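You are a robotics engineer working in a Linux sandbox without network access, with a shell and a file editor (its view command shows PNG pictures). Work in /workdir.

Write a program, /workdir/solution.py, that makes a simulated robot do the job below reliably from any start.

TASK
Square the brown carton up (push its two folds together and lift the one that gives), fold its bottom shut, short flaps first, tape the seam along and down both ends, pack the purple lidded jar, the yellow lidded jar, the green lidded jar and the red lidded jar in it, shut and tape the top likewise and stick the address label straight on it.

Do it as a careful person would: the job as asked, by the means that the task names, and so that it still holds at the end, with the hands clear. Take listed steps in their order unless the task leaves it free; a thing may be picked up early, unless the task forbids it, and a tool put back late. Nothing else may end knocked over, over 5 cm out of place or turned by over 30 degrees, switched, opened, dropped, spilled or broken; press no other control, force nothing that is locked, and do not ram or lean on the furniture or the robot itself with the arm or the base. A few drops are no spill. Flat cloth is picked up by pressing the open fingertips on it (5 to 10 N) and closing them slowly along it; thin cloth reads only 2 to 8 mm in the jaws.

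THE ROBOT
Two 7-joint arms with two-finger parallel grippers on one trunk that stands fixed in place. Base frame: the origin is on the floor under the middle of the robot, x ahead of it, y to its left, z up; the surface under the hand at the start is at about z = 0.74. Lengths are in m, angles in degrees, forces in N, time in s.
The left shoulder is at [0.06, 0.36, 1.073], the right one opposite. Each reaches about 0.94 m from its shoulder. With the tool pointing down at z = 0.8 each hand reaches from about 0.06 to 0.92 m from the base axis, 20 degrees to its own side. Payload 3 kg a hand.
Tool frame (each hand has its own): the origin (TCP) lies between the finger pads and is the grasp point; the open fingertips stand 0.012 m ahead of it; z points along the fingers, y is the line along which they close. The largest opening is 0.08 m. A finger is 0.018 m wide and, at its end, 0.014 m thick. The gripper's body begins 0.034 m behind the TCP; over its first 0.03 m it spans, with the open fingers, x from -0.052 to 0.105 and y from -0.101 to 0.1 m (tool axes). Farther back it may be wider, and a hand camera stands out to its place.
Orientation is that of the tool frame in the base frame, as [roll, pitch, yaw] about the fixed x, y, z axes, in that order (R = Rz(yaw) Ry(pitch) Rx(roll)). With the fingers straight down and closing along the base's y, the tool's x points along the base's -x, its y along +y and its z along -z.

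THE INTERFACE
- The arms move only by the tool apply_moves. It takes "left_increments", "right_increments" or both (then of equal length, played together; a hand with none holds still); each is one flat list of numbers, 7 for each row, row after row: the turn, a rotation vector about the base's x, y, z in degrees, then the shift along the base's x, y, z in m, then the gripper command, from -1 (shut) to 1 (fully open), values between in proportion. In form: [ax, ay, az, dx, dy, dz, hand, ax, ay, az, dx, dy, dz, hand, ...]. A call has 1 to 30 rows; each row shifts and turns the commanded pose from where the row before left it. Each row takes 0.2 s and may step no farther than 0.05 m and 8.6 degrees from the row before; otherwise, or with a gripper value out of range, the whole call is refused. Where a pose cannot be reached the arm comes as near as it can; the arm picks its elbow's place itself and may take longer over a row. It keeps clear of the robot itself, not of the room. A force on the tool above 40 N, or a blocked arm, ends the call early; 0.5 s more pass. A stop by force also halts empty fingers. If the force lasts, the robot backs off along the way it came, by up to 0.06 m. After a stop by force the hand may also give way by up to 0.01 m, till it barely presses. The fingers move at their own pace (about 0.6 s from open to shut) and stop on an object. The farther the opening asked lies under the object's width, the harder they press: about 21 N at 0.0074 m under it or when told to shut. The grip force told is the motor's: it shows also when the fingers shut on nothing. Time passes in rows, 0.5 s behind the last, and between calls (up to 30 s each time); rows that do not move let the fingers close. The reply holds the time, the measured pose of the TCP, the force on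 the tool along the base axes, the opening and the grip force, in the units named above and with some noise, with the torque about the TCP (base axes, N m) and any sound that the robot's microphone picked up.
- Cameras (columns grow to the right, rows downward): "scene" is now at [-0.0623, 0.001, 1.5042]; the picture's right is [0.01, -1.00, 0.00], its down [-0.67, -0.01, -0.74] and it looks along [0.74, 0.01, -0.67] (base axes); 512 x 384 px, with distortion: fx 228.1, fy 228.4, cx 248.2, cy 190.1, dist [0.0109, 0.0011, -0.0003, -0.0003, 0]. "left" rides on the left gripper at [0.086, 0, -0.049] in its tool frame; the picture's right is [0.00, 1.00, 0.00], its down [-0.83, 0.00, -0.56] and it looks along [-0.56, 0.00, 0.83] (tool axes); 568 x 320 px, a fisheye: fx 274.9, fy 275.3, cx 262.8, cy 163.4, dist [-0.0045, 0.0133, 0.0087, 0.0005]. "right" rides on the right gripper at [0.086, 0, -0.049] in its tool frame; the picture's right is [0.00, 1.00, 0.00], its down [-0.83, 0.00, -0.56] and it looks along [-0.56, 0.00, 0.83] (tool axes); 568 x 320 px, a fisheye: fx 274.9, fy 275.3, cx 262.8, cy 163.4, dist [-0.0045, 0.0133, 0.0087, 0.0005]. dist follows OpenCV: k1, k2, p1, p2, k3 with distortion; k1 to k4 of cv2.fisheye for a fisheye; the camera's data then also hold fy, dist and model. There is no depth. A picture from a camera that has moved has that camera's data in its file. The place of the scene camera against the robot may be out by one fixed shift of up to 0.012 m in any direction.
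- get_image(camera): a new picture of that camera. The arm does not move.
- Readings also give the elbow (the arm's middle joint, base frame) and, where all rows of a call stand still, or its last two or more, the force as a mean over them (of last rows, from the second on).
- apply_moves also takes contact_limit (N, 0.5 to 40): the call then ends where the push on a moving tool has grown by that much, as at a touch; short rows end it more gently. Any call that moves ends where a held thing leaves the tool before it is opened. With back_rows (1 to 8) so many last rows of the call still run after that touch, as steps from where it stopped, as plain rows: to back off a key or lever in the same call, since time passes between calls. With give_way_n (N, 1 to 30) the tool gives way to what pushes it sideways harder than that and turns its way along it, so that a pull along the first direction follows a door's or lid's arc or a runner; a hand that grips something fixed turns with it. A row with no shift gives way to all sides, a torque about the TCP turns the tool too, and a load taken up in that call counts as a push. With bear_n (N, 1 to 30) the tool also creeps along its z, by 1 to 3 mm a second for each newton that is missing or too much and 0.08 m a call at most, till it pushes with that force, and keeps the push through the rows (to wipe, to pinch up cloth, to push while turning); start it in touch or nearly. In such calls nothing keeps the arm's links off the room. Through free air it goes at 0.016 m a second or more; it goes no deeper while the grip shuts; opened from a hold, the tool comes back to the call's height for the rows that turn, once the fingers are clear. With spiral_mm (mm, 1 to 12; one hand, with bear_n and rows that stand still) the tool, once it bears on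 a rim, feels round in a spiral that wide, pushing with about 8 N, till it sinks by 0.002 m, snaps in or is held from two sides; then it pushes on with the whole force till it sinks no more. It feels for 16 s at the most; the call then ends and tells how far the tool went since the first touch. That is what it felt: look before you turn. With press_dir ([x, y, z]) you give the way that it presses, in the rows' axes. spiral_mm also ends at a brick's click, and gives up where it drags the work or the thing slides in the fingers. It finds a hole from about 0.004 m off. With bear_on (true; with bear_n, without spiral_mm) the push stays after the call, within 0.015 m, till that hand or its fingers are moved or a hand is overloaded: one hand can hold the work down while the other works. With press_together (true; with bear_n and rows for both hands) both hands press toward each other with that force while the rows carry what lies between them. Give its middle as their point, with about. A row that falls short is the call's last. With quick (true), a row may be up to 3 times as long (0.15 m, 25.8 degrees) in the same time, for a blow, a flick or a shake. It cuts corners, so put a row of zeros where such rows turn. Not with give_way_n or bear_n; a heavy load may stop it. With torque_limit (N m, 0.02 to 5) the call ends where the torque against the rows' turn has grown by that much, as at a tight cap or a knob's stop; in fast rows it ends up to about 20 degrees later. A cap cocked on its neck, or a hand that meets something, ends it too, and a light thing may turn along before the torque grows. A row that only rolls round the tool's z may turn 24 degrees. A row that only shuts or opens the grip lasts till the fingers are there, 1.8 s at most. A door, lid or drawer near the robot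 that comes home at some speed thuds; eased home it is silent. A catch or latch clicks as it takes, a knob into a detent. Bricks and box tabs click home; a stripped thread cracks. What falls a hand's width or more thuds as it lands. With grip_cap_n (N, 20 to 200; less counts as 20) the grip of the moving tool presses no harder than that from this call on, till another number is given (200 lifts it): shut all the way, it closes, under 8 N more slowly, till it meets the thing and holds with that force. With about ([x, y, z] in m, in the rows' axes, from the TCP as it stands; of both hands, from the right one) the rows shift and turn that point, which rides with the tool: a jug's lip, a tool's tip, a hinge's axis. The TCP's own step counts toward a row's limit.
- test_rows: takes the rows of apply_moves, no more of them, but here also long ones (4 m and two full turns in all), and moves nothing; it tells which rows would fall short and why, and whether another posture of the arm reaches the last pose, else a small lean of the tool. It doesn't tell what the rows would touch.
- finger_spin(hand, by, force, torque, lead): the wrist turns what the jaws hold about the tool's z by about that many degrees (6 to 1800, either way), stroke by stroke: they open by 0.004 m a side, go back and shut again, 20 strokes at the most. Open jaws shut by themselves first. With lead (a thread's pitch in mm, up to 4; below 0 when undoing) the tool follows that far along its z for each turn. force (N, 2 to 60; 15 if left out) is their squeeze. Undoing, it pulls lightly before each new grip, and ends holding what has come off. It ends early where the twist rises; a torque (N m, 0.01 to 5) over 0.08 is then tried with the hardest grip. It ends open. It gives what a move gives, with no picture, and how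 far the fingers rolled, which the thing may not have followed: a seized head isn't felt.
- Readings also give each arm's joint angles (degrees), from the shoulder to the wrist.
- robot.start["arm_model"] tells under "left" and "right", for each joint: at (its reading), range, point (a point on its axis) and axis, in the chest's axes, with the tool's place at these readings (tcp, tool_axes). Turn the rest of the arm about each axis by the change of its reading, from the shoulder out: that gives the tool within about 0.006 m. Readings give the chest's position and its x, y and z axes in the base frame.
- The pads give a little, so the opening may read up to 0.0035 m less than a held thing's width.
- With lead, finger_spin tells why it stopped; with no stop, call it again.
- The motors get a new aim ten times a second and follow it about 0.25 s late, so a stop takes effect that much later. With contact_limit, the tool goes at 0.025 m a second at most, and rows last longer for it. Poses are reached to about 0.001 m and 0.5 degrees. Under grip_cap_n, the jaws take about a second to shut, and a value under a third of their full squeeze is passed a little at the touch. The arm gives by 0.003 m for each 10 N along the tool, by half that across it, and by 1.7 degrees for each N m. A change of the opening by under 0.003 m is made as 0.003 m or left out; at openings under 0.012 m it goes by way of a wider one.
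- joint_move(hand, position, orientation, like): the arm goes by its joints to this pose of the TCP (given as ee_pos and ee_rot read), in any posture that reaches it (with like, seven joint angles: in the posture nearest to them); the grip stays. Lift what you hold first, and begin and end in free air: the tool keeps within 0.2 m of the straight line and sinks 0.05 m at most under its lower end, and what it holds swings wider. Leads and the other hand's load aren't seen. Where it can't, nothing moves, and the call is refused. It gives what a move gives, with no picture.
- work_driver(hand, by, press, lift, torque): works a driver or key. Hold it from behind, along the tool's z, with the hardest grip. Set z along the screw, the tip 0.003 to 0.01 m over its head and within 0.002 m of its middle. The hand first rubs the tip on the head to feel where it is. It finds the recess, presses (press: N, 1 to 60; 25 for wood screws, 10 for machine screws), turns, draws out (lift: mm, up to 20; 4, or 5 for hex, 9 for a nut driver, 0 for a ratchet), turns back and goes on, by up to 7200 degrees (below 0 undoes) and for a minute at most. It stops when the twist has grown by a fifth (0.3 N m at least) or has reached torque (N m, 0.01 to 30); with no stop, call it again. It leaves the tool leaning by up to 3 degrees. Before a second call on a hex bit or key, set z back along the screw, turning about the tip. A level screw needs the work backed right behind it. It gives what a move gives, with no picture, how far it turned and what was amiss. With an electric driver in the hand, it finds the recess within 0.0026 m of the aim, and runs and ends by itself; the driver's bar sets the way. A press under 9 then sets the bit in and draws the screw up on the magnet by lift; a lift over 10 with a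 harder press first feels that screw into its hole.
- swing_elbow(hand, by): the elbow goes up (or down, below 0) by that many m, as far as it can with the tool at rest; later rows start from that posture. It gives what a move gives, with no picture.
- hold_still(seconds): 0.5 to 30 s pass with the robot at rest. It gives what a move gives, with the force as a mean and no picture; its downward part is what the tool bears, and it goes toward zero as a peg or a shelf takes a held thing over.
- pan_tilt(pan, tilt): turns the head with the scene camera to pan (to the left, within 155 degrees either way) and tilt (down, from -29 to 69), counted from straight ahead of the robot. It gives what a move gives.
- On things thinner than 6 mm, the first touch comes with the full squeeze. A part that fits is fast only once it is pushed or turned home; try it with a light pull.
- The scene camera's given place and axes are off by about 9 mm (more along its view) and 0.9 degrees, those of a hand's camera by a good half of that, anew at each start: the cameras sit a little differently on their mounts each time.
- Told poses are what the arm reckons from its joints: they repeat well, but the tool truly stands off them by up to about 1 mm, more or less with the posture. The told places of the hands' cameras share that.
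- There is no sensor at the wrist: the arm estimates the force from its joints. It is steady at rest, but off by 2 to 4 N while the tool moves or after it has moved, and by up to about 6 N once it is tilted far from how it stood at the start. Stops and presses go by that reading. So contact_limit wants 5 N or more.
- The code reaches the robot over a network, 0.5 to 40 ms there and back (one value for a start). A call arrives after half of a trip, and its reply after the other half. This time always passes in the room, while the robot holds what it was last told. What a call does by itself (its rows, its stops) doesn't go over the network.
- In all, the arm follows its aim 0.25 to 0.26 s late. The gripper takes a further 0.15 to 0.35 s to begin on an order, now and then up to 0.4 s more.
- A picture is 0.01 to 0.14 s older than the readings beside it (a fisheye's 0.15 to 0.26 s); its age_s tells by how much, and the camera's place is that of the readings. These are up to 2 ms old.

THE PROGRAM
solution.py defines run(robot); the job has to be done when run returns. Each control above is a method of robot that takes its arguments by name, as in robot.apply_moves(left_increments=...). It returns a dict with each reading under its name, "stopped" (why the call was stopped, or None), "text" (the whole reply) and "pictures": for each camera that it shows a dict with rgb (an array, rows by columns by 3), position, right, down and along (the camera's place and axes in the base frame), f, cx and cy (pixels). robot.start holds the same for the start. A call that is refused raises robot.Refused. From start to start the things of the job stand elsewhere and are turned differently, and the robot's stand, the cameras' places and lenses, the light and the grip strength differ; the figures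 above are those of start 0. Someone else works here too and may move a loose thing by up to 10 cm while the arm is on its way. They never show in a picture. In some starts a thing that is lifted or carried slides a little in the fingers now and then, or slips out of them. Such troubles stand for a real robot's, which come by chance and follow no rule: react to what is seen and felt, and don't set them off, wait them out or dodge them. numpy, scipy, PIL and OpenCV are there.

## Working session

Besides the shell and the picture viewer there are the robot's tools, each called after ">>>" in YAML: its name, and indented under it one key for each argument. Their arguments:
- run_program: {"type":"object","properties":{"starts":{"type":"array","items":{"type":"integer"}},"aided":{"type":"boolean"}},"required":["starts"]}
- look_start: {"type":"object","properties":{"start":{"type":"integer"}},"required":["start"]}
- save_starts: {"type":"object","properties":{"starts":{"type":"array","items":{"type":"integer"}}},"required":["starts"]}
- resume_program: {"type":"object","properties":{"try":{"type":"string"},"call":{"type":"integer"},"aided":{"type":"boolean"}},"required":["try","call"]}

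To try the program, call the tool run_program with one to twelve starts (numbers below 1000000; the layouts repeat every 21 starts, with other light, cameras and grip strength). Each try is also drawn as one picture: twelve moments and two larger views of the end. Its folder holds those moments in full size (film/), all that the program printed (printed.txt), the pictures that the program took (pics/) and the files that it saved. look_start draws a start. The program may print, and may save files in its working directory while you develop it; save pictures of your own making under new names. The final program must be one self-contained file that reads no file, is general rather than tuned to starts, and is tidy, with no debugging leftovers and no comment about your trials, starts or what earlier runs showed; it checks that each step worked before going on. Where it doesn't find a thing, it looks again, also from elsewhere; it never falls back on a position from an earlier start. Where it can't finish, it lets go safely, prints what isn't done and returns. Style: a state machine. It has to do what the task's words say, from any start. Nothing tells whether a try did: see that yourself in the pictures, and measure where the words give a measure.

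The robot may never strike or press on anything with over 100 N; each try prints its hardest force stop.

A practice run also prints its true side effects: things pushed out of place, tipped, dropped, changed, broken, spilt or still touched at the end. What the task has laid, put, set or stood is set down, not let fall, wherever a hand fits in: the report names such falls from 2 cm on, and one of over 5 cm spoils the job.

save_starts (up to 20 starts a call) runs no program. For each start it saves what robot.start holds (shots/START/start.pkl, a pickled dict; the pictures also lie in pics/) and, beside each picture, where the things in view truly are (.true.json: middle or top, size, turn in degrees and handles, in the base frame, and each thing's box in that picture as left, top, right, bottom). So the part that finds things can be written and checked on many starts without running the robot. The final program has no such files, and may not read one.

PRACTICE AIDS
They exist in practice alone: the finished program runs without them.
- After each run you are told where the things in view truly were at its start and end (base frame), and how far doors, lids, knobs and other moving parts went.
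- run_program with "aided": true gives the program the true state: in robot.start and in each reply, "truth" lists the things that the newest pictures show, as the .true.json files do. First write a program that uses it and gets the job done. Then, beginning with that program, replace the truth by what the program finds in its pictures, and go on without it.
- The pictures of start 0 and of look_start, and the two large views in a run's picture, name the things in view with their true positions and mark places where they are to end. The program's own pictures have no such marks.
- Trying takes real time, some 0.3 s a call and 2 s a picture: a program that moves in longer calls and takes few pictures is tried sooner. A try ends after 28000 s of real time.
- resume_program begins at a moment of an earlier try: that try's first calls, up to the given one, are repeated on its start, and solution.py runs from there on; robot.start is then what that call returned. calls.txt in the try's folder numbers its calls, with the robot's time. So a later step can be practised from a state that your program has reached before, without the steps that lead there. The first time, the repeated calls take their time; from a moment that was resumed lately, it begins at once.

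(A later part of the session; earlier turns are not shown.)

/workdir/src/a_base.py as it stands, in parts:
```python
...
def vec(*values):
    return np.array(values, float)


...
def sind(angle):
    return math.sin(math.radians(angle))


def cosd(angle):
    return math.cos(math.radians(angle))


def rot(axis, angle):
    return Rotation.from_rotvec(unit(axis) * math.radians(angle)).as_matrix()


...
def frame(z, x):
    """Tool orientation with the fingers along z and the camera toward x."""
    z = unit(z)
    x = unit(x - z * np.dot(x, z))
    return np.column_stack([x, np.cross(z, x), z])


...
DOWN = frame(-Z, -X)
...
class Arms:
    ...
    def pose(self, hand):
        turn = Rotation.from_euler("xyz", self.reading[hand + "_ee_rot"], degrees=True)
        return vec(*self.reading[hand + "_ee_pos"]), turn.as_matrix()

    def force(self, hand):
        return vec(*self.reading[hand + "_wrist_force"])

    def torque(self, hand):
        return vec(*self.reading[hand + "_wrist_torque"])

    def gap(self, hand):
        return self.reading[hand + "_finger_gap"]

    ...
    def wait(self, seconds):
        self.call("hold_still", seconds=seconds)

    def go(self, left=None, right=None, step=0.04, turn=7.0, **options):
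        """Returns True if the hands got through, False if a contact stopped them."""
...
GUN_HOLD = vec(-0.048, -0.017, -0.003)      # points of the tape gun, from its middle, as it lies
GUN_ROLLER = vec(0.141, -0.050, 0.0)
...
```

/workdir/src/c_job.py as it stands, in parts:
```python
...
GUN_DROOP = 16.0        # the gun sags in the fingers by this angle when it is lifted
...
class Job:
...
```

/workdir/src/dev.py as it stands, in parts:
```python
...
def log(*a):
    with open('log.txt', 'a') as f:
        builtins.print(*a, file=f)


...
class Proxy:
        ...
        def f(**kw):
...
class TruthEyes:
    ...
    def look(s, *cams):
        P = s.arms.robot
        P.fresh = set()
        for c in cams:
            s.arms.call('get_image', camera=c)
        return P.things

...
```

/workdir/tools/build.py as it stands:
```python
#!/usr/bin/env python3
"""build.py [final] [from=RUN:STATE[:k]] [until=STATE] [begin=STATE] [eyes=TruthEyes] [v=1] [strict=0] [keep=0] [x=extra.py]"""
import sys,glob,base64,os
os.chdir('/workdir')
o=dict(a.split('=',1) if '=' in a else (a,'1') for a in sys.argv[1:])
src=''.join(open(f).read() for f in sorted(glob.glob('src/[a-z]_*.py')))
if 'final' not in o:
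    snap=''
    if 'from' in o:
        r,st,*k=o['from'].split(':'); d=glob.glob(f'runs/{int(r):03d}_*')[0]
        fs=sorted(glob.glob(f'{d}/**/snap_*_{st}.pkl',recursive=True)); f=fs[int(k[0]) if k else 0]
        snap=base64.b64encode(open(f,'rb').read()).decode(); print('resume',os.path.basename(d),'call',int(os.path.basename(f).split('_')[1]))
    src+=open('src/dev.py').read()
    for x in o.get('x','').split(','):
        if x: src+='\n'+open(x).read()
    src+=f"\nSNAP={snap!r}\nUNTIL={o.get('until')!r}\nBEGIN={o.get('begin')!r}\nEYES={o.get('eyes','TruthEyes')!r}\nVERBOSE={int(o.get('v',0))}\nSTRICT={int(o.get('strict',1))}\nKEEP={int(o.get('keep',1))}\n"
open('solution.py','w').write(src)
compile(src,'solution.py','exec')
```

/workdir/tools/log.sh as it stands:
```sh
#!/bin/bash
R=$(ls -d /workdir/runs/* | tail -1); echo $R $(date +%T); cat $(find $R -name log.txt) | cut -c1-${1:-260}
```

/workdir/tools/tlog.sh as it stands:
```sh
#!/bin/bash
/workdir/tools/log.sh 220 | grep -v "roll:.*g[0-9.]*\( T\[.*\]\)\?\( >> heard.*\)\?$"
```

View /workdir/start0/pics/000_scene.png

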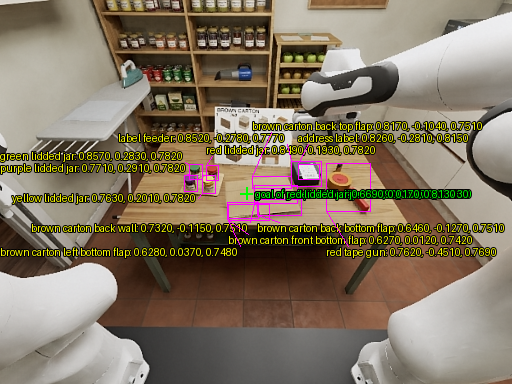

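```bash
cd /workdir; cat exp/e20.py exp/e21.py exp/e22.py; ls runs/027_*/ runs/028_* runs/029_*; cat runs/027_*/log.txt | cut -c1-220 | tail -40
```

```text
def run(robot):
    b=Bot(robot); b.grip={'left':0.0,'right':1}
    C=V(0.6595,-0.037,0.9133); u=rot(Z,-39)@X; v=np.cross(Z,u)
    p=V(0.7001,-0.45,0.766); R=rot(Z,10)@rot(Y,-TAU)@DOWN
    b.go(right=[(p+V(0,0,0.08),R,0.2)]); b.go(right=(p,R),step=0.015); qq(b,'right','pre')
    b.go(right=[(None,None,-1)]*4); qq(b,'right','grasp')
    b.go(right=(p+V(0,0,0.25),R),step=0.02)
    W=0.0986+0.0125
    def gp(uu,zz,a): return gunpose(C+uu*u+zz*Z,a,u)
    b.go(right=(V(0.65,-0.32,1.12),gp(0,0,30)[1])); qq(b,'right')
    A=45
    b.go(right=[gp(W+0.03,0.03,A),gp(W+0.012,-0.05,A)],step=0.03); qq(b,'right'); D=tr(b,'left','scene'); print(D.get('red tape gun'))
    for d in (0.005,0,-0.004,-0.008):
        r=b.go(right=gp(W+d,-0.05,A),step=0.003); gq(b,u,d); snd(r)
    for z in (-0.04,-0.02,-0.004):
        r=b.go(right=gp(W-0.008,z,A),step=0.005); gq(b,u,z); snd(r)
    for uu,z,a in ((W-0.009,0.006,42),(W-0.012,0.014,38),(0.088,0.014,30),(0.088,0.010,25),(0.088,0.007,25),(0.07,0.007,25),(0.05,0.007,25),(0.02,0.007,25)):
        r=b.go(right=gp(uu,z,a),step=0.005); gq(b,u,(uu,z)); snd(r)
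    D=tr(b,'left','scene'); print(D.get('red tape gun'))
    for uu,z,a in ((0.02,0.02,25),(0.02,0.04,25),(0.04,0.06,25)):
        r=b.go(right=gp(uu,z,a),step=0.005); gq(b,u,(uu,z)); snd(r); tr(b,'left')
    b.go(left=(b.cmd['left'][0]+0.05*Z,),step=0.01); tr(b,'left')
    b.go(left=(b.cmd['left'][0]+0.05*Z-0.04*u,)); tr(b,'left','scene')
def run(robot):
    b=Bot(robot); b.grip={'left':0.0,'right':-1}
    C=V(0.6595,-0.037,0.9133); u=rot(Z,-39)@X; v=np.cross(Z,u)
    W=0.0986+0.0125
    def gp(uu,zz,a): return gunpose(C+uu*u+zz*Z,a,u)
    b.go(right=gp(0.02,0.008,25)); gq(b,u)
    RL=frame(-Z*cosd(40)-v*sind(40),v)
    def hold(h): return C+0.055*v+0.02*u+h*Z-RL@V(0.009,0,0.012),RL
    b.go(left=[(b.cmd['left'][0]+0.05*Z,),(C-0.08*u+0.12*v+0.1*Z,rot(Z,-45)@b.cmd['left'][1]),(hold(0.05)[0]+0.04*v,RL),hold(0.01)]); qq(b,'left')
    b.go(left=hold(-0.012),step=0.005); qq(b,'left'); tr(b,'left')
    for uu,z,a in ((-0.02,0.008,12),(-0.06,0.008,-3),(-0.094,0.008,-18),(-0.104,0.007,-35),(-0.109,0.002,-50),(-W+0.004,-0.006,-60),(-W+0.004,-0.02,-60),(-W+0.004,-0.045,-60),(-W+0.004,-0.065,-60)):
        r=b.go(right=gp(uu,z,a),step=0.006,turn=3); gq(b,u,(uu,z)); snd(r)
    qq(b,'right'); tr(b,'left','scene')
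    for a,d in ((-50,0.004),(-43,0.004),(-38,0.002),(-33,0),(-28,-0.002),(-23,-0.004),(-18,-0.006)):
        r=b.go(right=gp(-W+d,-0.065,a),step=0.006,turn=3); gq(b,u,(a,d)); snd(r)
    tr(b,'left','scene')
    for d in (0.02,0.04,0.07):
        r=b.go(right=gp(-W-d,-0.065,-18),step=0.006,turn=3); gq(b,u,d); snd(r)
    tr(b,'left','scene')
    b.go(left=(b.cmd['left'][0]+0.08*Z+0.03*v,)); tr(b,'left','scene')
def run(robot):
    b=Bot(robot); b.grip={'left':0.0,'right':-1}
    C=V(0.6595,-0.037,0.9133); u=rot(Z,-39)@X; v=np.cross(Z,u)
    W=0.0986+0.0125
    def gp(uu,zz,a): return gunpose(C+uu*u+zz*Z,a,u)
    b.go(right=gp(W+0.03,-0.05,45))
    for A in (0,12,24):
        b.go(right=gp(W+0.03,-0.055,A)); 
        for d in (0.008,0.002,0,-0.002,-0.004,-0.006,-0.009,-0.012):
            r=b.go(right=gp(W+d,-0.055,A),step=0.004); gq(b,u,(A,d)); snd(r)
            if 'rip' in r['text'].split('heard')[-1] and 'heard' in r['text']: return
        r=b.go(right=gp(W-0.010,-0.02,A),step=0.005); gq(b,u,'up'); snd(r)
        if 'heard' in r['text']: return
        b.go(right=gp(W+0.03,-0.02,A),step=0.01)
runs/027_start19/:
calls.txt
film
film.png
log.txt
pics
printed.txt
solution.py

runs/028_start19:
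calls.txt
film
film.png
log.txt
pics
printed.txt
solution.py

runs/029_start19:
calls.txt
film
film.png
log.txt
pics
printed.txt
solution.py
    pre r [0.7002, -0.4509, 0.7655] [-179.6, 15.9, -169.9] q [-12, 42, 5, 113, 9, 10, -28] F [-0.8, -0.4, -0.4] T [0.02, -0.06, -0.04] 0.048
    grasp r [0.7001, -0.4506, 0.7652] [-179.7, 15.9, -169.9] q [-13, 42, 5, 113, 9, 10, -28] F [-1.0, 0.4, -0.7] T [0.01, -0.14, -0.04] 0.0221
     r [0.6496, -0.3211, 1.1197] [-116.0, -56.5, -8.3] q [-16, 1, 4, 127, 90, 66, 86] F [-4.0, -2.2, -8.7] T [0.75, -0.48, -0.35] 0.0221
     r [0.8792, -0.2115, 0.9739] [-105.2, -43.0, -17.0] q [-6, 52, 10, 72, 90, 56, 103] F [-3.4, -2.9, -8.3] T [0.58, -0.28, -0.16] 0.0221
[] t=219.5 c=[0.613, -0.092, 0.861] yaw=-39.0 tilt=90 in=[0.658, -0.036, 0.906] kbf=90 kw=92 fbf=90 lbf=90 ltf=0 lw=88 rbf=90 rw=88
{'name': 'red tape gun', 'centre': [0.86, -0.2, 0.928], 'size': [0.307, 0.125, 0.058], 'yaw': 141.0, 'tilt': 90, 'foot_top_z': [0.775, 1.081], 'handles': [[0.902, -0.234, 1.007]]}
   0.005 Fu -0.7 Fv -3.5 Fz -8.4 Tu 0.79 Tv 0.11 gap 0.0221 err [ 0.6 -0.5  0.6] q7 102.3
   0 Fu 0.1 Fv -3.3 Fz -8.6 Tu 0.78 Tv 0.18 gap 0.0221 err [ 0.9 -0.8 -0.3] q7 101.7
   -0.004 Fu 4.4 Fv -3.7 Fz -8.9 Tu 0.82 Tv -0.20 gap 0.0221 err [ 2.7 -1.   0.8] q7 100.5
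   SOUND heard: rip
   -0.008 Fu 8.1 Fv -4.3 Fz -7.9 Tu 0.76 Tv -0.45 gap 0.0221 err [ 4.4 -2.   1.3] q7 99.6
   -0.04 Fu 5.4 Fv -4.5 Fz -9.6 Tu 0.76 Tv -0.49 gap 0.0223 err [ 3.2 -2.   0.3] q7 100.4
   -0.02 Fu 4.8 Fv -3.8 Fz -9.4 Tu 0.84 Tv -0.45 gap 0.0223 err [ 3.2 -2.   0.9] q7 102.1
   SOUND heard: rip
   -0.004 Fu 5.1 Fv -4.1 Fz -10.0 Tu 0.81 Tv -0.48 gap 0.0223 err [ 3.2 -1.5 -0.3] q7 103.5
   SOUND heard: rip
   (0.1021, 0.006) Fu 4.2 Fv -3.7 Fz -6.8 Tu 0.87 Tv 0.00 gap 0.0221 err [ 1.9 -1.6  1.7] q7 102.7
   SOUND heard: rip
   (0.0991, 0.014) Fu -0.4 Fv -3.4 Fz -9.4 Tu 0.84 Tv 0.14 gap 0.0221 err [ 0.4 -0.2 -0.6] q7 99.5
   (0.088, 0.014) Fu -0.1 Fv -4.0 Fz -9.6 Tu 0.90 Tv 0.20 gap 0.0221 err [-0.2 -0.4 -0.5] q7 91.0
   (0.088, 0.01) Fu 0.5 Fv -3.6 Fz -4.6 Tu 0.80 Tv 0.68 gap 0.0221 err [-0.1 -0.5  0.6] q7 86.2
   (0.088, 0.007) Fu 0.6 Fv -2.8 Fz -1.3 Tu 0.65 Tv 0.94 gap 0.0221 err [ 0.4 -0.3  1.9] q7 86.6
   (0.07, 0.007) Fu 1.7 Fv -3.9 Fz -2.2 Tu 0.88 Tv 1.06 gap 0.0221 err [ 0.3 -0.5  2. ] q7 84.8
   SOUND heard: rip
   (0.05, 0.007) Fu 2.1 Fv -3.4 Fz -1.0 Tu 0.76 Tv 0.97 gap 0.0221 err [ 0.2 -0.6  1.9] q7 83.0
   SOUND heard: rip
   (0.02, 0.007) Fu 0.8 Fv -4.0 Fz -1.6 Tu 0.96 Tv 0.82 gap 0.0221 err [ 0.3 -0.8  1.7] q7 80.4
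   SOUND heard: rip
[] t=238.2 c=[0.613, -0.092, 0.861] yaw=-39.0 tilt=90 in=[0.658, -0.036, 0.906] kbf=90 kw=92 fbf=90 lbf=90 ltf=0 lw=88 rbf=90 rw=88
{'name': 'red tape gun', 'centre': [0.755, -0.116, 1.029], 'size': [0.307, 0.125, 0.058], 'yaw': 141.0, 'tilt': 90, 'foot_top_z': [0.864, 1.194], 'handles': [[0.776, -0.133, 1.12]]}
   (0.02, 0.02) Fu 0.3 Fv -3.7 Fz -8.9 Tu 0.73 Tv 0.09 gap 0.0221 err [-0.3 -0.4 -0.5] q7 80.6
[] t=239.4 c=[0.613, -0.092, 0.861] yaw=-39.0 tilt=90 in=[0.658, -0.036, 0.906] kbf=90 kw=92 fbf=90 lbf=90 ltf=0 lw=88 rbf=90 rw=88
   (0.02, 0.04) Fu 0.2 Fv -2.8 Fz -10.0 Tu 0.93 Tv 0.15 gap 0.0221 err [-0.3 -1.1 -0.9] q7 83.3
[] t=240.7 c=[0.613, -0.092, 0.861] yaw=-39.0 tilt=90 in=[0.658, -0.036, 0.906] kbf=90 kw=92 fbf=90 lbf=90 ltf=0 lw=88 rbf=90 rw=88
   (0.04, 0.06) Fu -0.5 Fv -2.9 Fz -8.6 Tu 0.69 Tv 0.03 gap 0.0221 err [-0.3 -0.9 -0.6] q7 87.6
[] t=242.4 c=[0.613, -0.092, 0.861] yaw=-39.0 tilt=90 in=[0.658, -0.036, 0.906] kbf=90 kw=92 fbf=90 lbf=90 ltf=0 lw=88 rbf=90 rw=88
[] t=244.7 c=[0.613, -0.092, 0.861] yaw=-39.0 tilt=90 in=[0.658, -0.036, 0.906] kbf=90 kw=92 fbf=90 lbf=90 ltf=0 lw=88 rbf=90 rw=88
[] t=245.7 c=[0.613, -0.092, 0.861] yaw=-39.0 tilt=90 in=[0.658, -0.036, 0.906] kbf=90 kw=92 fbf=90 lbf=90 ltf=0 lw=88 rbf=90 rw=88
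```

```bash
cd /workdir; for r in 029 037 038 039; do echo "=== $r"; cat runs/${r}_*/log.txt | grep -v "roll:.*g[0-9.]*\( T\[.*\]\)\?\( >> heard.*\)\?$" | cut -c1-170 | head -70; done; cat exp/t1.py exp/t2.py
```

```text
=== 029
   (0, 0.008) Fu 0.4 Fv -4.2 Fz -7.9 Tu 0.74 Tv 0.30 gap 0.0221 err [-0.1 -0.7 -0.5] q7 48.9
   (0, 0.002) Fu 0.5 Fv -4.2 Fz -7.6 Tu 0.76 Tv 0.32 gap 0.0221 err [ 0.   0.1 -1.3] q7 48.2
   (0, 0) Fu -0.1 Fv -4.0 Fz -8.2 Tu 0.76 Tv 0.37 gap 0.0221 err [ 1.1 -0.5 -0.5] q7 48.2
   (0, -0.002) Fu 1.1 Fv -4.2 Fz -8.2 Tu 0.78 Tv 0.10 gap 0.0221 err [ 1.  -0.8 -1.1] q7 47.4
   (0, -0.004) Fu 3.8 Fv -4.8 Fz -8.7 Tu 0.79 Tv -0.26 gap 0.0221 err [ 1.2 -1.  -0.4] q7 46.9
   (0, -0.006) Fu 4.2 Fv -4.8 Fz -8.9 Tu 0.78 Tv -0.47 gap 0.0221 err [ 2.2 -1.  -0.2] q7 46.4
   (0, -0.009) Fu 5.0 Fv -4.9 Fz -8.5 Tu 0.70 Tv -0.54 gap 0.0221 err [ 2.9 -1.1  0. ] q7 45.7
   (0, -0.012) Fu 5.5 Fv -4.1 Fz -7.9 Tu 0.80 Tv -0.60 gap 0.0223 err [ 2.8 -1.3  0. ] q7 45.2
   up Fu 3.8 Fv -4.4 Fz -9.8 Tu 0.75 Tv -0.26 gap 0.0223 err [ 2.1 -1.2  0. ] q7 51.4
   SOUND heard: rip
=== 037
== tape (after call 124)
125 t211 tape:848 |R [650,-323,1119] F[-0.5,-0.3,-7.2] g22.1
126 t214 tape:849 |R [870,-146,1020] F[-0.7,-1.9,-6.1] g22.1
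      [117.0, -55.0, 22.0] Fu -0.6 Fv -0.6 Fz -6.7 Tv -0.06 Tz -0.10 gap 22.1 err 1.3 -1.9 []
      [111.0, -55.0, 22.0] Fu 1.1 Fv -0.6 Fz 1.1 Tv -0.12 Tz -0.03 gap 22.1 err 1.3 -2.0 []
      [109.0, -55.0, 22.0] Fu 2.2 Fv -1.0 Fz 1.1 Tv -0.27 Tz -0.11 gap 22.1 err 1.2 -1.7 []
      [107.0, -55.0, 22.0] Fu 3.6 Fv 0.7 Fz -0.1 Tv -0.46 Tz -0.03 gap 22.1 err 1.8 -1.5 []
      [105.0, -55.0, 22.0] Fu 4.6 Fv 0.1 Fz 1.0 Tv -0.70 Tz -0.13 gap 22.1 err 2.0 -1.7 []
      [103.0, -55.0, 22.0] Fu 4.2 Fv -0.2 Fz 0.7 Tv -0.65 Tz -0.09 gap 22.1 err 2.1 -2.2 []
      [101.0, -55.0, 22.0] Fu 4.7 Fv 1.5 Fz 1.5 Tv -0.73 Tz -0.05 gap 22.4 err 2.6 -1.3 []
      [98.0, -55.0, 22.0] Fu 4.9 Fv 1.0 Fz 1.8 Tv -0.69 Tz -0.08 gap 22.6 err 2.3 -1.1 []
      [95.0, -55.0, 22.0] Fu 3.7 Fv 1.5 Fz 1.2 Tv -0.73 Tz -0.20 gap 23.1 err 1.9 -2.0 []
      [92.0, -55.0, 22.0] Fu 5.5 Fv -0.1 Fz 1.8 Tv -0.73 Tz 0.14 gap 23.4 err 2.3 -1.6 []
      [89.0, -55.0, 22.0] Fu 5.0 Fv 1.1 Fz 1.9 Tv -0.82 Tz -0.06 gap 23.9 err 2.1 -1.6 []
      [85.0, -55.0, 22.0] Fu 5.0 Fv 1.0 Fz 0.4 Tv -0.82 Tz 0.02 gap 24.2 err 1.9 -1.7 []
      [85.0, -40.0, 22.0] Fu 4.7 Fv -1.5 Fz -1.1 Tv -0.60 Tz -0.19 gap 24.4 err 2.3 -1.4 []
      [85.0, -20.0, 22.0] Fu 3.7 Fv -1.5 Fz -1.6 Tv -0.71 Tz -0.25 gap 24.4 err 1.9 -1.3 []
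      [85.0, -4.0, 22.0] Fu 2.4 Fv 0.0 Fz 0.2 Tv -0.78 Tz -0.30 gap 24.4 err 1.5 -1.5 []
      [102.0, 6.0, 25.0] Fu 0.2 Fv 0.9 Fz 0.8 Tv -0.37 Tz -0.21 gap 22.9 err 0.5 -2.1 []
      [99.0, 14.0, 25.0] Fu 2.1 Fv -1.1 Fz 0.1 Tv -0.27 Tz -0.30 gap 22.6 err 1.4 -1.9 []
      [88.0, 14.0, 25.0] Fu 8.0 Fv -0.6 Fz 8.1 Tv -0.85 Tz -0.16 gap 23.1 err 4.2 2.5 ['heard: rip']
      [88.0, 12.0, 25.0] Fu 9.2 Fv -0.7 Fz 11.6 Tv -0.67 Tz -0.15 gap 23.1 err 4.6 4.3 []
      [88.0, 11.0, 25.0] Fu 10.2 Fv -0.8 Fz 13.8 Tv -0.69 Tz -0.22 gap 23.1 err 4.6 5.3 []
      [88.0, 10.0, 25.0] Fu 10.8 Fv -1.0 Fz 14.4 Tv -0.62 Tz -0.18 gap 23.1 err 5.0 6.0 []
      [88.0, 9.0, 25.0] Fu 11.2 Fv -0.7 Fz 15.7 Tv -0.53 Tz -0.16 gap 23.1 err 5.2 6.9 []
      [88.0, 8.0, 25.0] Fu 12.1 Fv -0.7 Fz 17.4 Tv -0.54 Tz -0.18 gap 23.1 err 5.7 7.5 []
      [88.0, 7.0, 25.0] Fu 13.2 Fv -0.4 Fz 19.4 Tv -0.57 Tz -0.09 gap 22.9 err 6.3 7.9 []
      [20.0, 7.0, 25.0] Fu 8.1 Fv 1.5 Fz 1.9 Tv -1.18 Tz 0.04 gap 33.3 err 4.2 -1.7 ['heard: rip']
152 t254 tape:858 |L [595,-62,932] F[0.4,0.1,-4.1] g49.9
153 t259 tape:859 |L [689,-33,939] F[0.8,0.3,-2.9] g49.9 >> heard: snap, thud, thud
154 t260 press_down:460 |L [689,-34,930] F[-0.3,-0.1,-2.1] g49.9
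155 t260 press_down:460 |L [689,-33,922] F[1.4,0.5,-2.2] g49.9
156 t261 press_down:460 |L [689,-33,914] F[0.4,0.1,-2.4] g49.9
157 t262 press_down:460 |L [688,-34,906] F[0.9,1.1,-1.9] g49.9
158 t263 press_down:460 |L [689,-34,898] F[1.0,1.6,-1.3] g49.9
SETBACK tape nothing is under the hand
=== 038
== begin (after call 180)
181 t290 begin:849 |L [711,108,1016] F[1.1,1.1,-3.2] g80.1 |R [602,-424,999] F[1.4,-1.3,0.3] g80.1
   SEEN red tape gun [0.76, -0.456, 0.769] 14.0 0
183 t292 take_gun:478 |R [719,-487,844] F[-1.3,0.5,-0.2] g49.9
184 t294 take_gun:479 |R [719,-488,765] F[0.1,-1.7,-0.8] g49.9
185 t296 take_gun:480 |R [719,-488,765] F[-1.5,-1.2,1.0] g22.1
186 t299 take_gun:481 |R [719,-489,1014] F[-1.0,1.0,-5.7] g22.1
== tape (after call 186)
187 t304 tape:854 |R [653,-325,1118] F[-0.6,-3.6,-5.2] g22.1
188 t306 tape:855 |R [831,-135,1098] F[0.7,0.5,-6.4] g22.1
      (70, 17, 25) Fu -1.7 Fv -0.6 Fz -6.7 Tv -0.16 Tz -0.15 gap 22.1 err 4.1 -2.2 
190 t310 zero:846 |L [711,109,1016] F[0.4,0.3,-3.1] g80.1 |R [831,-136,1085] F[-1.8,-0.2,-6.7] g22.1
      (70, 14, 25) Fu 1.3 Fv -0.2 Fz 3.6 Tv 0.24 Tz -0.10 gap 22.1 err 4.3 -1.4 heard: rip
      (45, 14, 25) Fu 4.0 Fv 0.2 Fz 5.3 Tv 0.65 Tz 0.11 gap 22.1 err 4.0 -1.9 heard: rip
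      (-40, 14, 25) Fu 3.5 Fv -0.3 Fz 4.2 Tv 0.70 Tz 0.15 gap 22.1 err 3.4 -2.0 heard: rip, rip, rip
      (-40, 14.0, 35) Fu 1.1 Fv 0.4 Fz 4.4 Tv 0.45 Tz 0.01 gap 22.1 err 3.5 -2.7 
198 t322 roll:844 |R [765,-116,1048] F[-2.0,2.2,9.7] g22.1 q[-36,53,60,91,47,48,111]
      (-40, 14.0, 42) Fu -0.9 Fv 2.2 Fz 16.4 Tv 0.43 Tz -0.10 gap 22.1 err 3.5 2.1 
200 t324 roll:844 |R [778,-120,1039] F[5.3,-1.8,24.8] g22.6 q[-34,56,58,87,47,51,116]
      (-40, 14.0, 48) Fu 7.3 Fv 0.5 Fz 31.5 Tv 0.59 Tz 0.11 gap 22.6 err 5.8 9.9 
202 t326 roll:844 |R [788,-124,1022] F[6.6,-1.7,19.0] g24.7 q[-30,56,51,82,52,57,120] T[0.4,0.52,0.08]
      (-40, 16.7, 54) Fu 8.5 Fv 0.9 Fz 25.7 Tv 0.78 Tz 0.08 gap 24.7 err 6.7 7.7 
204 t328 roll:844 |R [796,-128,1008] F[7.2,-3.1,19.0] g24.7 q[-14,50,27,77,70,69,119]
      (-40, 19.4, 60) Fu 9.5 Fv -0.2 Fz 25.7 Tv 0.23 Tz -0.02 gap 24.7 err 7.9 9.1 
206 t330 roll:844 |R [795,-125,992] F[1.1,-0.3,-0.4] g26.0 q[6,49,-4,76,90,83,119] >> right hand out of reach, approached as far as the arm can: row 3 (row 3: joint 7 at 
SETBACK tape the right hand fell short of its aim
=== 039
== tape (after call 186)
187 t304 tape:850 |R [651,-322,1118] F[0.5,-3.5,-8.1] g22.1
188 t308 tape:851 |R [562,-56,1016] F[-1.0,-0.4,-4.9] g22.1 q[-56,99,87,146,6,-32,-4]
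189 t310 roll:844 |R [561,-55,995] F[0.0,-0.3,-3.7] g22.1 q[-56,99,83,146,-1,-33,0]
      (80, 19, -80) Fu 0.1 Fv -0.3 Fz -3.7 Tv 0.07 Tz 0.15 gap 22.1 err 2.5 -2.4 
190 t312 zero:846 |L [711,109,1015] F[0.2,0.0,-3.2] g80.1 |R [561,-55,995] F[0.3,-0.4,-3.7] g22.1 q[-56,99,83,146,-1,-33,0]
191 t314 roll:844 |R [560,-55,990] F[-0.4,-0.4,-2.8] g22.1 q[-56,99,82,146,-2,-33,-1]
      (80, 14, -80) Fu -0.7 Fv -0.2 Fz 0.9 Tv -0.18 Tz 0.07 gap 22.1 err 1.4 -2.2 
192 t315 roll:844 |R [559,-55,989] F[-1.3,1.8,-1.9] g22.1 q[-56,99,81,146,-4,-33,1]
      (80, 12, -80) Fu -2.2 Fv 1.7 Fz 1.8 Tv -0.51 Tz -0.05 gap 22.1 err 0.7 -2.0 
193 t316 roll:844 |R [559,-54,987] F[-1.9,2.0,-0.1] g22.1 q[-56,99,81,146,-4,-33,1] T[-0.52,-0.51,-0.17] >> heard: rip
      (80, 10, -80) Fu -2.8 Fv 1.7 Fz 3.6 Tv -0.71 Tz -0.17 gap 22.1 err 0.7 -1.3 heard: rip
194 t317 roll:844 |R [555,-54,987] F[0.9,-0.8,-1.7] g22.1 q[-56,99,81,147,-5,-33,1] T[-0.22,-0.64,0.16] >> right hand out of reach, approached as far as the arm can: row 
SETBACK tape the right hand fell short of its aim
def gq(self,tag):
    a=self.arms; c=self.carton; f=a.force('right')-F0[0]; t=a.torque('right')
    e=(a.pose('right')[0]-a.aim['right'][0])*1000
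    log(f"      {tag} Fu {f@c.u:.1f} Fv {f@c.v:.1f} Fz {f[2]:.1f} Tv {t@c.v:.2f} Tz {t[2]:.2f} gap {a.gap('right')*1000:.1f} err {e@c.u:.1f} {e[2]:.1f} {a.sounds}")
    h=list(a.sounds); a.sounds.clear(); return ' '.join(h)
F0=[np.zeros(3)]
def tape(self):
    arms, carton, at = self.arms, self.carton, self.roller_at
    wall = HALF_LENGTH + CARD / 2 + ROLLER_RADIUS
    def roll(place, step=0.005):
        arms.go(right=[at(*place),(),(),()], step=step, turn=3); return gq(self,r1(np.array(place)*[1000,1000,1],0))
    arms.go(right=(vec(0.65, -0.32, 1.12), at(0, 0, 25)[1]))
    arms.go(right=[at(wall + 0.02, 0.04, 22), at(wall + 0.012, -0.055, 22)], step=0.03)
    roll((wall+0.006,-0.055,22)); F0[0]=arms.force('right')
    for d in (0,2,4,6,8,10,13,16,19,22,26):
        if 'rip' in roll((wall-d/1000,-0.055,22)): break
    d/=1000
    for z in (-0.04,-0.02,-0.004): roll((wall-d,z,22))
    for p in ((wall-0.009,0.006,25),(wall-0.012,0.014,25),(0.088,0.014,25),(0.088,0.012,25),(0.088,0.011,25),(0.088,0.010,25),(0.088,0.009,25),(0.088,0.008,25),(0.088,0.007,25),(0.02,0.007,25)): roll(p)
    tool = leaning(carton.v, 40)
    rim = carton.at(0.02, 0.055, 0) - tool @ vec(FINGER_HALF, 0, TIP)
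    arms.go(left=arms.shifted("left", 0.02 * Z), step=0.01)
    arms.go(left=[arms.shifted("left", 0.06 * Z), (carton.at(-0.08, 0.12, 0.1), rot(Z, -45) @ arms.aim["left"][1]),
                  (rim + 0.05 * Z + 0.04 * carton.v, tool), (rim + 0.008 * Z,)])
    self.press_down("left", 22, 0.035)
    for p in ((-0.02, 0.008, 12), (-0.06, 0.009, -3), (-0.094, 0.009, -18), (-0.104, 0.008, -35)): roll(p,0.006)
    return 'near'
Job.tape=tape
def near(self):
    arms, carton, at = self.arms, self.carton, self.roller_at
    wall = HALF_LENGTH + CARD / 2 + ROLLER_RADIUS
    def roll(place, step=0.005):
        arms.go(right=[at(*place),(),(),()], step=step, turn=3); return gq(self,r1(np.array(place)*[1000,1000,1],0))
    for p in ((-0.109, 0.002, -50),(-wall+0.003,-0.006,-62),(-wall+0.003,-0.015,-65),(-wall+0.003,-0.03,-65)): roll(p)
    for d in (5,7,9,12,15,18):
        if 'rip' in roll((-wall+d/1000,-0.03,-65)): break
    d/=1000
    for z in (-0.045,-0.065): roll((-wall+d,z,-65))
    self.eyes.look('scene')
    return 'cut'
Job.near=near
def begin(self):
    self.arms.go(right=(vec(0.6,-0.42,1.0),DOWN),left=(self.carton.at(0,0.2,0.1),leaning(self.carton.v,25)))
    return self.take_gun()
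Job.begin=begin
def tape(self):
    arms, carton, at = self.arms, self.carton, self.roller_at
    arms.go(right=(vec(0.65, -0.32, 1.12), at(0, 0, 25)[1]))
    arms.go(right=at(0.07,0.03,25)); roll(self,70,17,25); zero(self)
    for z in (14,13,12,11,10,9,8,7,6,5):
        if 'rip' in roll(self,70,z,25)+roll(self,45,z,25): break
        roll(self,45,17,25); roll(self,70,17,25)
    self.eyes.look('left')
    roll(self,-40,z,25)
    self.eyes.look('left')
    for a in (35,42,48,54,60,66):
        if 'snap' in roll(self,-40,z+max(0,a-48)*0.45,a): break
        self.eyes.look('left')
    self.eyes.look('left')
    raise Halt
Job.tape=tape
```

```bash
cd /workdir; cat > exp/tl.py <<'E'
F0=[np.zeros(3),0.0,0.0]
def gq(self,tag):
    a=self.arms; c=self.carton; f=a.force('right')-F0[0]; t=a.torque('right')
    e=(a.pose('right')[0]-a.aim['right'][0])*1000
    log(f"      {tag} Fu {f@c.u:.1f} Fv {f@c.v:.1f} Fz {f[2]:.1f} Tv {t@c.v-F0[1]:.2f} Tz {t[2]-F0[2]:.2f} gap {a.gap('right')*1000:.1f} err {e@c.u:.1f} {e[2]:.1f} {' '.join(a.sounds)}")
    h=list(a.sounds); a.sounds.clear(); return ' '.join(h)
def rat(self,u,z,a,yaw=0,v=0):
    c=self.carton
    gun = rot(Z,yaw) @ frame(-c.v, -(Z * cosd(a) + c.u * sind(a)))
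    return c.at(u/1000, v/1000, z/1000) + gun @ (GUN_HOLD - GUN_ROLLER), gun @ rot(Y, -GUN_DROOP) @ DOWN
def roll(self,u,z,a,step=0.005,turn=3,yaw=0,v=0):
    self.arms.go(right=[rat(self,u,z,a,yaw,v),(),(),()], step=step, turn=turn); return gq(self,(u,z,a,yaw))
def zero(self):
    self.arms.wait(1.5); F0[0]=self.arms.force('right'); F0[1]=self.arms.torque('right')@self.carton.v; F0[2]=self.arms.torque('right')[2]
def gunpose(self,*cams):
    T=self.eyes.look(*cams); g=T.get('red tape gun'); log('      GUN',g and (g['centre'],g['yaw'],g['tilt']), 'fresh' if 'red tape gun' in self.arms.robot.fresh else 'stale')
E
cat > exp/t4.py <<'E'
def tape(self):
    arms, carton, at = self.arms, self.carton, self.roller_at
    log('skew',carton.skew,'yaw',carton.yaw)
    arms.go(right=(vec(0.65, -0.32, 1.12), at(0, 0, 25)[1]))
    arms.go(right=[at(0.131, 0.04, 22), at(0.123, -0.055, 22)], step=0.03)
    gunpose(self,'scene','left')
    for yaw in (-3,-6,3,0,6):
        roll(self,120,-55,22,yaw=yaw); zero(self); r=''
        for u in (111,108,105,102):
            r+=roll(self,u,-55,22,yaw=yaw)
        r+=roll(self,102,-30,22,yaw=yaw)
        if 'rip' in r: break
        roll(self,120,-30,22,yaw=yaw)
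    gunpose(self,'scene','left')
    raise Halt
Job.tape=tape
E
tools/build.py from=32:tape x=exp/tl.py,exp/t4.py
```

```text
resume 032_start0 call 124
```

>>> resume_program:
  try: "032_start0"
  call: 124
  aided: true

```text
start 0: the program ran to its end; ended at 283 s after 46 calls; force stops 0; side effects: jam carton back bottom is still touched; jam carton front bottom is still touched; tape gun is still touched; picture: runs/040_start0/film.png
truly, at the start (base frame, m): brown carton middle [0.713, 0.023, 0.742], turned -82.0 degrees; purple lidded jar middle [0.771, 0.291, 0.782], turned -103.0 degrees; brown carton inside top [0.669, 0.017, 0.813], turned -82.0 degrees; yellow lidded jar middle [0.763, 0.201, 0.782], turned -85.0 degrees; green lidded jar middle [0.857, 0.283, 0.782], turned -90.0 degrees; red lidded jar middle [0.849, 0.193, 0.782], turned -107.0 degrees; address label middle [0.826, -0.281, 0.815], turned -85.0 degrees; brown carton back bottom flap middle [0.646, -0.127, 0.751], turned to 0.0 degrees (shut 90.0, open 0.0); brown carton back wall middle [0.732, -0.115, 0.751], turned to 178.0 degrees (shut 90.0, open 0.0); label feeder middle [0.852, -0.278, 0.777], turned -85.0 degrees; brown carton back top flap middle [0.817, -0.104, 0.751], turned to 0.0 degrees (shut 90.0, open 0.0); brown carton front bottom flap middle [0.627, 0.012, 0.742], turned to 0.0 degrees (shut 90.0, open 0.0); red tape gun middle [0.762, -0.451, 0.769], turned 14.0 degrees; brown carton left bottom flap middle [0.628, 0.037, 0.748], turned to 0.0 degrees (shut 90.0, open 0.0)
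truly, at the end (base frame, m): brown carton middle [0.63, -0.15, 0.861], turned -17.0 degrees; purple lidded jar middle [0.771, 0.291, 0.782], turned -103.0 degrees; brown carton inside top [0.651, -0.082, 0.906], turned -17.0 degrees; yellow lidded jar middle [0.763, 0.201, 0.782], turned -85.0 degrees; green lidded jar middle [0.857, 0.283, 0.782], turned -90.0 degrees; red lidded jar middle [0.849, 0.193, 0.782], turned -107.0 degrees; address label middle [0.826, -0.281, 0.815], turned -85.0 degrees; brown carton left bottom flap middle [0.595, -0.066, 0.908], turned to 90.0 degrees (shut 90.0, open 0.0); brown carton front bottom flap middle [0.64, -0.116, 0.912], turned to 90.3 degrees (shut 90.0, open 0.0); brown carton back bottom flap middle [0.667, -0.049, 0.912], turned to 90.3 degrees (shut 90.0, open 0.0); brown carton left wall middle [0.561, -0.054, 0.861], turned to 87.5 degrees (shut 90.0, open 0.0); red tape gun middle [0.865, -0.14, 0.988], turned 170.0 degrees; brown carton back wall middle [0.677, -0.015, 0.861], turned to 92.5 degrees (shut 90.0, open 0.0); brown carton right bottom flap middle [0.713, -0.099, 0.908], turned to 90.0 degrees (shut 90.0, open 0.0); brown carton left top flap middle [0.561, -0.054, 0.779], turned to 0.0 degrees (shut 90.0, open 0.0); brown carton right wall middle [0.746, -0.111, 0.861], turned to 87.5 degrees (shut 90.0, open 0.0)
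truly, parts that move: brown carton back bottom flap turns from 90 (shut) to 0 (open) degrees: 0 at the start, 0 to 90.3 on the way, 90.3 at the end; brown carton back wall turns from 90 (shut) to 0 (open) degrees: 178 at the start, 92.5 to 178 on the way, 92.5 at the end; brown carton back top flap turns from 90 (shut) to 0 (open) degrees: 0 at the start, -0.3 to 0 on the way, -0.1 at the end; brown carton front bottom flap turns from 90 (shut) to 0 (open) degrees: 0 at the start, 0 to 90.3 on the way, 90.3 at the end; brown carton left bottom flap turns from 90 (shut) to 0 (open) degrees: 0 at the start, 0 to 90 on the way, 90 at the end; brown carton left wall turns from 90 (shut) to 0 (open) degrees: 87.5 at the start, 87.5 to 87.5 on the way, 87.5 at the end; brown carton left top flap turns from 90 (shut) to 0 (open) degrees: 0 at the start, 0 to 0 on the way, 0 at the end; brown carton front top flap turns from 90 (shut) to 0 (open) degrees: 1.7 at the start, 1.5 to 1.7 on the way, 1.5 at the end
```

```bash
cd /workdir; tools/tlog.sh
```

```text
/workdir/runs/040_start0 23:09:01
== tape (after call 124)
skew -2.535358034784579 yaw -17.03776779562564
125 t211 tape:857 |R [650,-323,1119] F[-0.5,-0.3,-7.2] g22.1
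126 t214 tape:858 |R [870,-146,1020] F[-0.7,-1.9,-6.1] g22.1
      GUN ([0.868, -0.15, 0.969], 161.0, 91) fresh
      (120, -55, 22, -3) Fu -0.1 Fv -0.1 Fz -6.2 Tv -0.05 Tz -0.08 gap 22.1 err 1.2 -1.7 
130 t218 zero:850 |L [595,-65,927] F[-2.4,2.9,22.1] g48.9 |R [865,-151,1020] F[-0.1,0.0,-6.4] g22.1
      (111, -55, 22, -3) Fu 0.3 Fv 0.6 Fz 0.3 Tv -0.08 Tz 0.03 gap 22.1 err 1.3 -1.6 
      (108, -55, 22, -3) Fu 2.0 Fv 1.0 Fz -1.2 Tv -0.27 Tz 0.08 gap 22.1 err 1.8 -1.7 
      (105, -55, 22, -3) Fu 3.4 Fv -0.0 Fz 0.0 Tv -0.62 Tz 0.10 gap 22.1 err 2.2 -2.1 
      (102, -55, 22, -3) Fu 4.8 Fv -1.0 Fz 1.7 Tv -0.51 Tz 0.19 gap 22.4 err 1.9 -2.1 
      (102, -30, 22, -3) Fu 0.3 Fv 0.1 Fz -0.8 Tv -0.50 Tz -0.27 gap 22.4 err 1.9 -1.3 
      (120, -30, 22, -3) Fu -2.4 Fv 0.6 Fz -0.8 Tv -0.12 Tz -0.20 gap 22.1 err 1.3 -1.7 
      (120, -55, 22, -6) Fu -0.5 Fv -1.1 Fz 2.5 Tv -0.13 Tz 0.04 gap 22.1 err 1.2 -1.8 
138 t232 zero:850 |L [595,-65,927] F[-2.1,2.7,22.0] g48.9 |R [864,-156,1019] F[-1.0,-1.0,-4.1] g22.1
      (111, -55, 22, -6) Fu -0.3 Fv 1.0 Fz -2.0 Tv -0.04 Tz -0.19 gap 22.1 err 1.3 -1.9 
      (108, -55, 22, -6) Fu 2.6 Fv 1.5 Fz -1.5 Tv -0.32 Tz -0.10 gap 22.1 err 1.8 -1.5 
      (105, -55, 22, -6) Fu 4.0 Fv 2.0 Fz -1.2 Tv -0.46 Tz -0.01 gap 22.1 err 1.9 -2.1 
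      (102, -55, 22, -6) Fu 5.3 Fv 3.5 Fz -0.7 Tv -0.50 Tz 0.17 gap 22.4 err 1.5 -2.0 
      (102, -30, 22, -6) Fu 2.7 Fv 0.9 Fz -1.4 Tv -0.39 Tz -0.32 gap 22.6 err 1.6 -1.7 
      (120, -30, 22, -6) Fu 0.9 Fv 0.6 Fz 0.1 Tv -0.04 Tz 0.09 gap 22.1 err 0.9 -2.2 
      (120, -55, 22, 3) Fu -1.5 Fv 2.2 Fz -0.3 Tv -0.09 Tz -0.09 gap 22.1 err 1.6 -2.3 
146 t245 zero:850 |L [596,-65,927] F[-1.6,2.5,22.0] g49.1 |R [869,-140,1019] F[-1.9,1.2,-4.2] g22.1
      (111, -55, 22, 3) Fu 1.8 Fv -2.5 Fz -1.8 Tv 0.14 Tz -0.01 gap 22.1 err 1.5 -1.9 
      (108, -55, 22, 3) Fu 4.9 Fv -2.4 Fz -1.6 Tv -0.33 Tz 0.12 gap 22.1 err 2.5 -2.3 
      (105, -55, 22, 3) Fu 4.9 Fv -1.7 Fz -1.7 Tv -0.27 Tz -0.02 gap 22.1 err 2.3 -2.0 
      (102, -55, 22, 3) Fu 3.7 Fv -2.9 Fz -3.5 Tv -0.37 Tz -0.23 gap 22.4 err 2.9 -1.3 
      (102, -30, 22, 3) Fu 5.2 Fv 0.9 Fz -2.3 Tv -0.37 Tz -0.01 gap 22.6 err 2.1 -1.9 
      (120, -30, 22, 3) Fu 0.3 Fv 0.7 Fz -1.3 Tv 0.02 Tz -0.08 gap 22.1 err 0.9 -2.3 
      (120, -55, 22, 0) Fu 4.0 Fv -0.7 Fz -0.5 Tv 0.09 Tz 0.41 gap 22.1 err 1.2 -2.0 
154 t259 zero:850 |L [596,-65,927] F[-1.7,2.2,21.9] g49.1 |R [867,-146,1019] F[1.6,-0.6,-4.6] g22.1
      (111, -55, 22, 0) Fu -2.0 Fv -0.5 Fz -2.6 Tv 0.03 Tz -0.42 gap 22.1 err 1.3 -2.5 
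      (108, -55, 22, 0) Fu 1.3 Fv 1.6 Fz -0.2 Tv -0.32 Tz -0.35 gap 22.1 err 1.7 -2.1 
      (105, -55, 22, 0) Fu 0.8 Fv 1.3 Fz -1.6 Tv -0.43 Tz -0.42 gap 22.1 err 2.4 -2.2 
      (102, -55, 22, 0) Fu 2.0 Fv 0.4 Fz -2.5 Tv -0.35 Tz -0.34 gap 22.4 err 3.1 -1.6 
      (102, -30, 22, 0) Fu 0.6 Fv -0.2 Fz -1.5 Tv -0.49 Tz -0.65 gap 22.4 err 2.4 -2.4 
      (120, -30, 22, 0) Fu -1.9 Fv -2.1 Fz -2.9 Tv -0.00 Tz -0.34 gap 22.1 err 1.0 -1.9 
      (120, -55, 22, 6) Fu -1.0 Fv -0.6 Fz -0.4 Tv 0.17 Tz -0.20 gap 22.1 err 1.1 -2.9 
162 t273 zero:850 |L [596,-65,927] F[-1.7,2.2,21.8] g49.1 |R [869,-135,1018] F[0.6,-1.0,-4.9] g22.1
      (111, -55, 22, 6) Fu 2.2 Fv -1.2 Fz -1.5 Tv -0.20 Tz -0.12 gap 22.1 err 1.5 -2.6 
      (108, -55, 22, 6) Fu 4.1 Fv 1.5 Fz -1.3 Tv -0.45 Tz 0.07 gap 22.1 err 2.3 -2.8 
      (105, -55, 22, 6) Fu 2.5 Fv 2.3 Fz -1.2 Tv -0.64 Tz -0.13 gap 22.1 err 2.6 -1.8 
      (102, -55, 22, 6) Fu 3.2 Fv 1.1 Fz -2.1 Tv -0.60 Tz 0.08 gap 22.6 err 1.9 -2.3 
      (102, -30, 22, 6) Fu 3.0 Fv 2.5 Fz -3.1 Tv -0.50 Tz -0.19 gap 22.6 err 2.5 -2.2 
      (120, -30, 22, 6) Fu -2.1 Fv 1.5 Fz -1.6 Tv -0.07 Tz -0.35 gap 22.1 err 0.9 -2.6 
      GUN ([0.865, -0.14, 0.988], 170.0, 90) fresh
```

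```bash
cd /workdir; tail -32 runs/029_*/calls.txt | cut -c1-200; echo; grep -n "" runs/027_*/calls.txt | sed -n 165,190p | cut -c1-200; cat tmp/k3.py; cat tools/kin.py
```

```text
155 192.0 s apply_moves
156 192.0 s get_image
157 192.0 s get_image
158 192.0 s get_image
159 196.7 s apply_moves
160 198.4 s apply_moves
161 198.4 s get_image
162 199.4 s apply_moves
163 200.3 s apply_moves
164 201.2 s apply_moves
165 201.9 s apply_moves
166 201.9 s get_image
167 201.9 s get_image
168 204.2 s apply_moves
169 205.9 s apply_moves
170 207.7 s apply_moves
171 210.8 s apply_moves
172 216.4 s apply_moves
173 219.5 s apply_moves
174 219.5 s get_image
175 219.5 s get_image
176 220.4 s apply_moves
177 222.5 s apply_moves
178 224.2 s apply_moves
179 225.1 s apply_moves
180 225.8 s apply_moves
181 226.6 s apply_moves
182 227.3 s apply_moves
183 228.0 s apply_moves
184 228.7 s apply_moves
185 229.4 s apply_moves
186 231.5 s apply_moves

165:165 201.9 s apply_moves
166:166 201.9 s get_image
167:167 201.9 s get_image
168:168 204.2 s apply_moves
169:169 205.9 s apply_moves
170:170 207.7 s apply_moves
171:171 210.8 s apply_moves
172:172 216.4 s apply_moves
173:173 219.5 s apply_moves
174:174 219.5 s get_image
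175:175 219.5 s get_image
176:176 220.7 s apply_moves
177:177 221.6 s apply_moves
178:178 222.5 s apply_moves
179:179 223.4 s apply_moves
180:180 224.3 s apply_moves
181:181 225.6 s apply_moves
182:182 226.9 s apply_moves
183:183 228.2 s apply_moves
184:184 229.8 s apply_moves
185:185 232.0 s apply_moves
186:186 233.1 s apply_moves
187:187 233.9 s apply_moves
188:188 235.2 s apply_moves
189:189 236.5 s apply_moves
190:190 238.2 s apply_moves
import sys; sys.path.insert(0,'tools')
from kin import *
np.set_printoptions(precision=0,suppress=True,linewidth=200)
C=V(0.65,-0.08,0); d=16; u=rot(Z,-d)@X; v=np.cross(Z,u)
for h,s in(('left',1),('right',-1)):
  for sgn in (1,-1):
    def P(a,p,z):
        o=s*v
        R0=frame(-o*cosd(p)-Z*sind(p),-Z)
        return C+z*Z+o*(0.0736+0.012),rot(v,sgn*a)@R0
    path=[P(0,30,0.83),P(0,30,0.93)]+[P(a,30-58*a/180,0.93) for a in range(15,181,15)]+[P(180,-28,0.825)]
    seen=[]
    for m,q in best(h,*path[0],n=14):
        if any(abs(q-x).max()<25 for x in seen): continue
        seen.append(q); ms=[];qs=[]
        for p,R in path:
            q,e=ik(h,p,R,q,it=40); ms.append(margin(h,q).min() if e<2e-3 else -1); qs.append(q)
        if min(ms)>0: print(h,sgn,'mid cam',np.round(path[7][1][:,0]*10),round(min(ms)),qs[0],qs[7],qs[-1],np.round(fk(h,qs[0])[2][3]*100))
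import pickle,numpy as np,math,sys
sys.path.insert(0,'/workdir/tools')
from lib0 import *
AM=pickle.load(open('/workdir/shots/0/start.pkl','rb'))['arm_model']
CH=V(0,0,1.073)
def rod(a,t):
    K=np.array([[0,-a[2],a[1]],[a[2],0,-a[0]],[-a[1],a[0],0]]); return np.eye(3)+math.sin(t)*K+(1-math.cos(t))*K@K
M={h:dict(at=V(*m['at']),lo=V(*[r[0] for r in m['range']]),hi=V(*[r[1] for r in m['range']]),P=np.array(m['point']),A=np.array([unit(a) for a in m['axis']]),tcp=V(*m['tcp']),R=np.array(m['tool_axes']).T) for h,m in AM.items()}
def fk(h,q):
    m=M[h]; R=np.eye(3); t=np.zeros(3); P=[];A=[]
    for i in range(7):
        P.append(R@m['P'][i]+t+CH); A.append(R@m['A'][i])
        Ri=rod(m['A'][i],math.radians(q[i]-m['at'][i]))
        t=t+R@(m['P'][i]-Ri@m['P'][i]); R=R@Ri
    return R@m['tcp']+t+CH,R@m['R'],np.array(P),np.array(A)
def ik(h,p,R,q0,it=80,center=0.05):
    m=M[h]; q=np.array(q0,float); mid=(m['lo']+m['hi'])/2; rg=(m['hi']-m['lo'])/2
    for k in range(it):
        pp,RR,P,A=fk(h,q)
        e=np.r_[p-pp,0.3*Rot.from_matrix(R@RR.T).as_rotvec()]
        J=np.vstack([np.cross(A,pp-P).T,0.3*A.T])
        Jp=J.T@np.linalg.inv(J@J.T+1e-4*np.eye(6))
        u=(q-mid)/rg
        dq=Jp@e
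        if k<it-10: dq+=(np.eye(7)-Jp@J)@(-center*4*u**5)
        dq*=min(1,0.3/max(1e-9,np.abs(dq).max()))
        q=np.clip(q+np.degrees(dq),m['lo'],m['hi'])
    pp,RR,P,A=fk(h,q)
    return q,np.linalg.norm(p-pp)+0.3*Rot.from_matrix(R@RR.T).magnitude()
def margin(h,q): return np.minimum(q-M[h]['lo'],M[h]['hi']-q)
HOME={'left':V(-1.1,-6.3,-0.1,122.6,0,63.7,-1.3),'right':V(8.8,1.4,4.7,113.6,0,65,13.4)}
def best(h,p,R,n=12,seed=0):
    rng=np.random.default_rng(seed); out=[]
    for i in range(n):
        q0=HOME[h]+(rng.normal(0,1,7)*[40,25,40,30,70,40,80] if i else 0)
        q,e=ik(h,p,R,np.clip(q0,M[h]['lo'],M[h]['hi']))
        if e<2e-3: out.append((margin(h,q).min(),q))
    return sorted(out,key=lambda a:-a[0])
if __name__=='__main__':
    np.set_printoptions(precision=3,suppress=True)
    print(fk('right',[29.0, 71.0, -0.1, 27.2, -17.8, 55.2, 35.8])[0],[0.8565, 0.0381, 0.9836])
    print(fk('right',[0,0,0,0,0,0,0])[:3])
    print(fk('left',[0,0,0,90,0,90,0])[:3])
```

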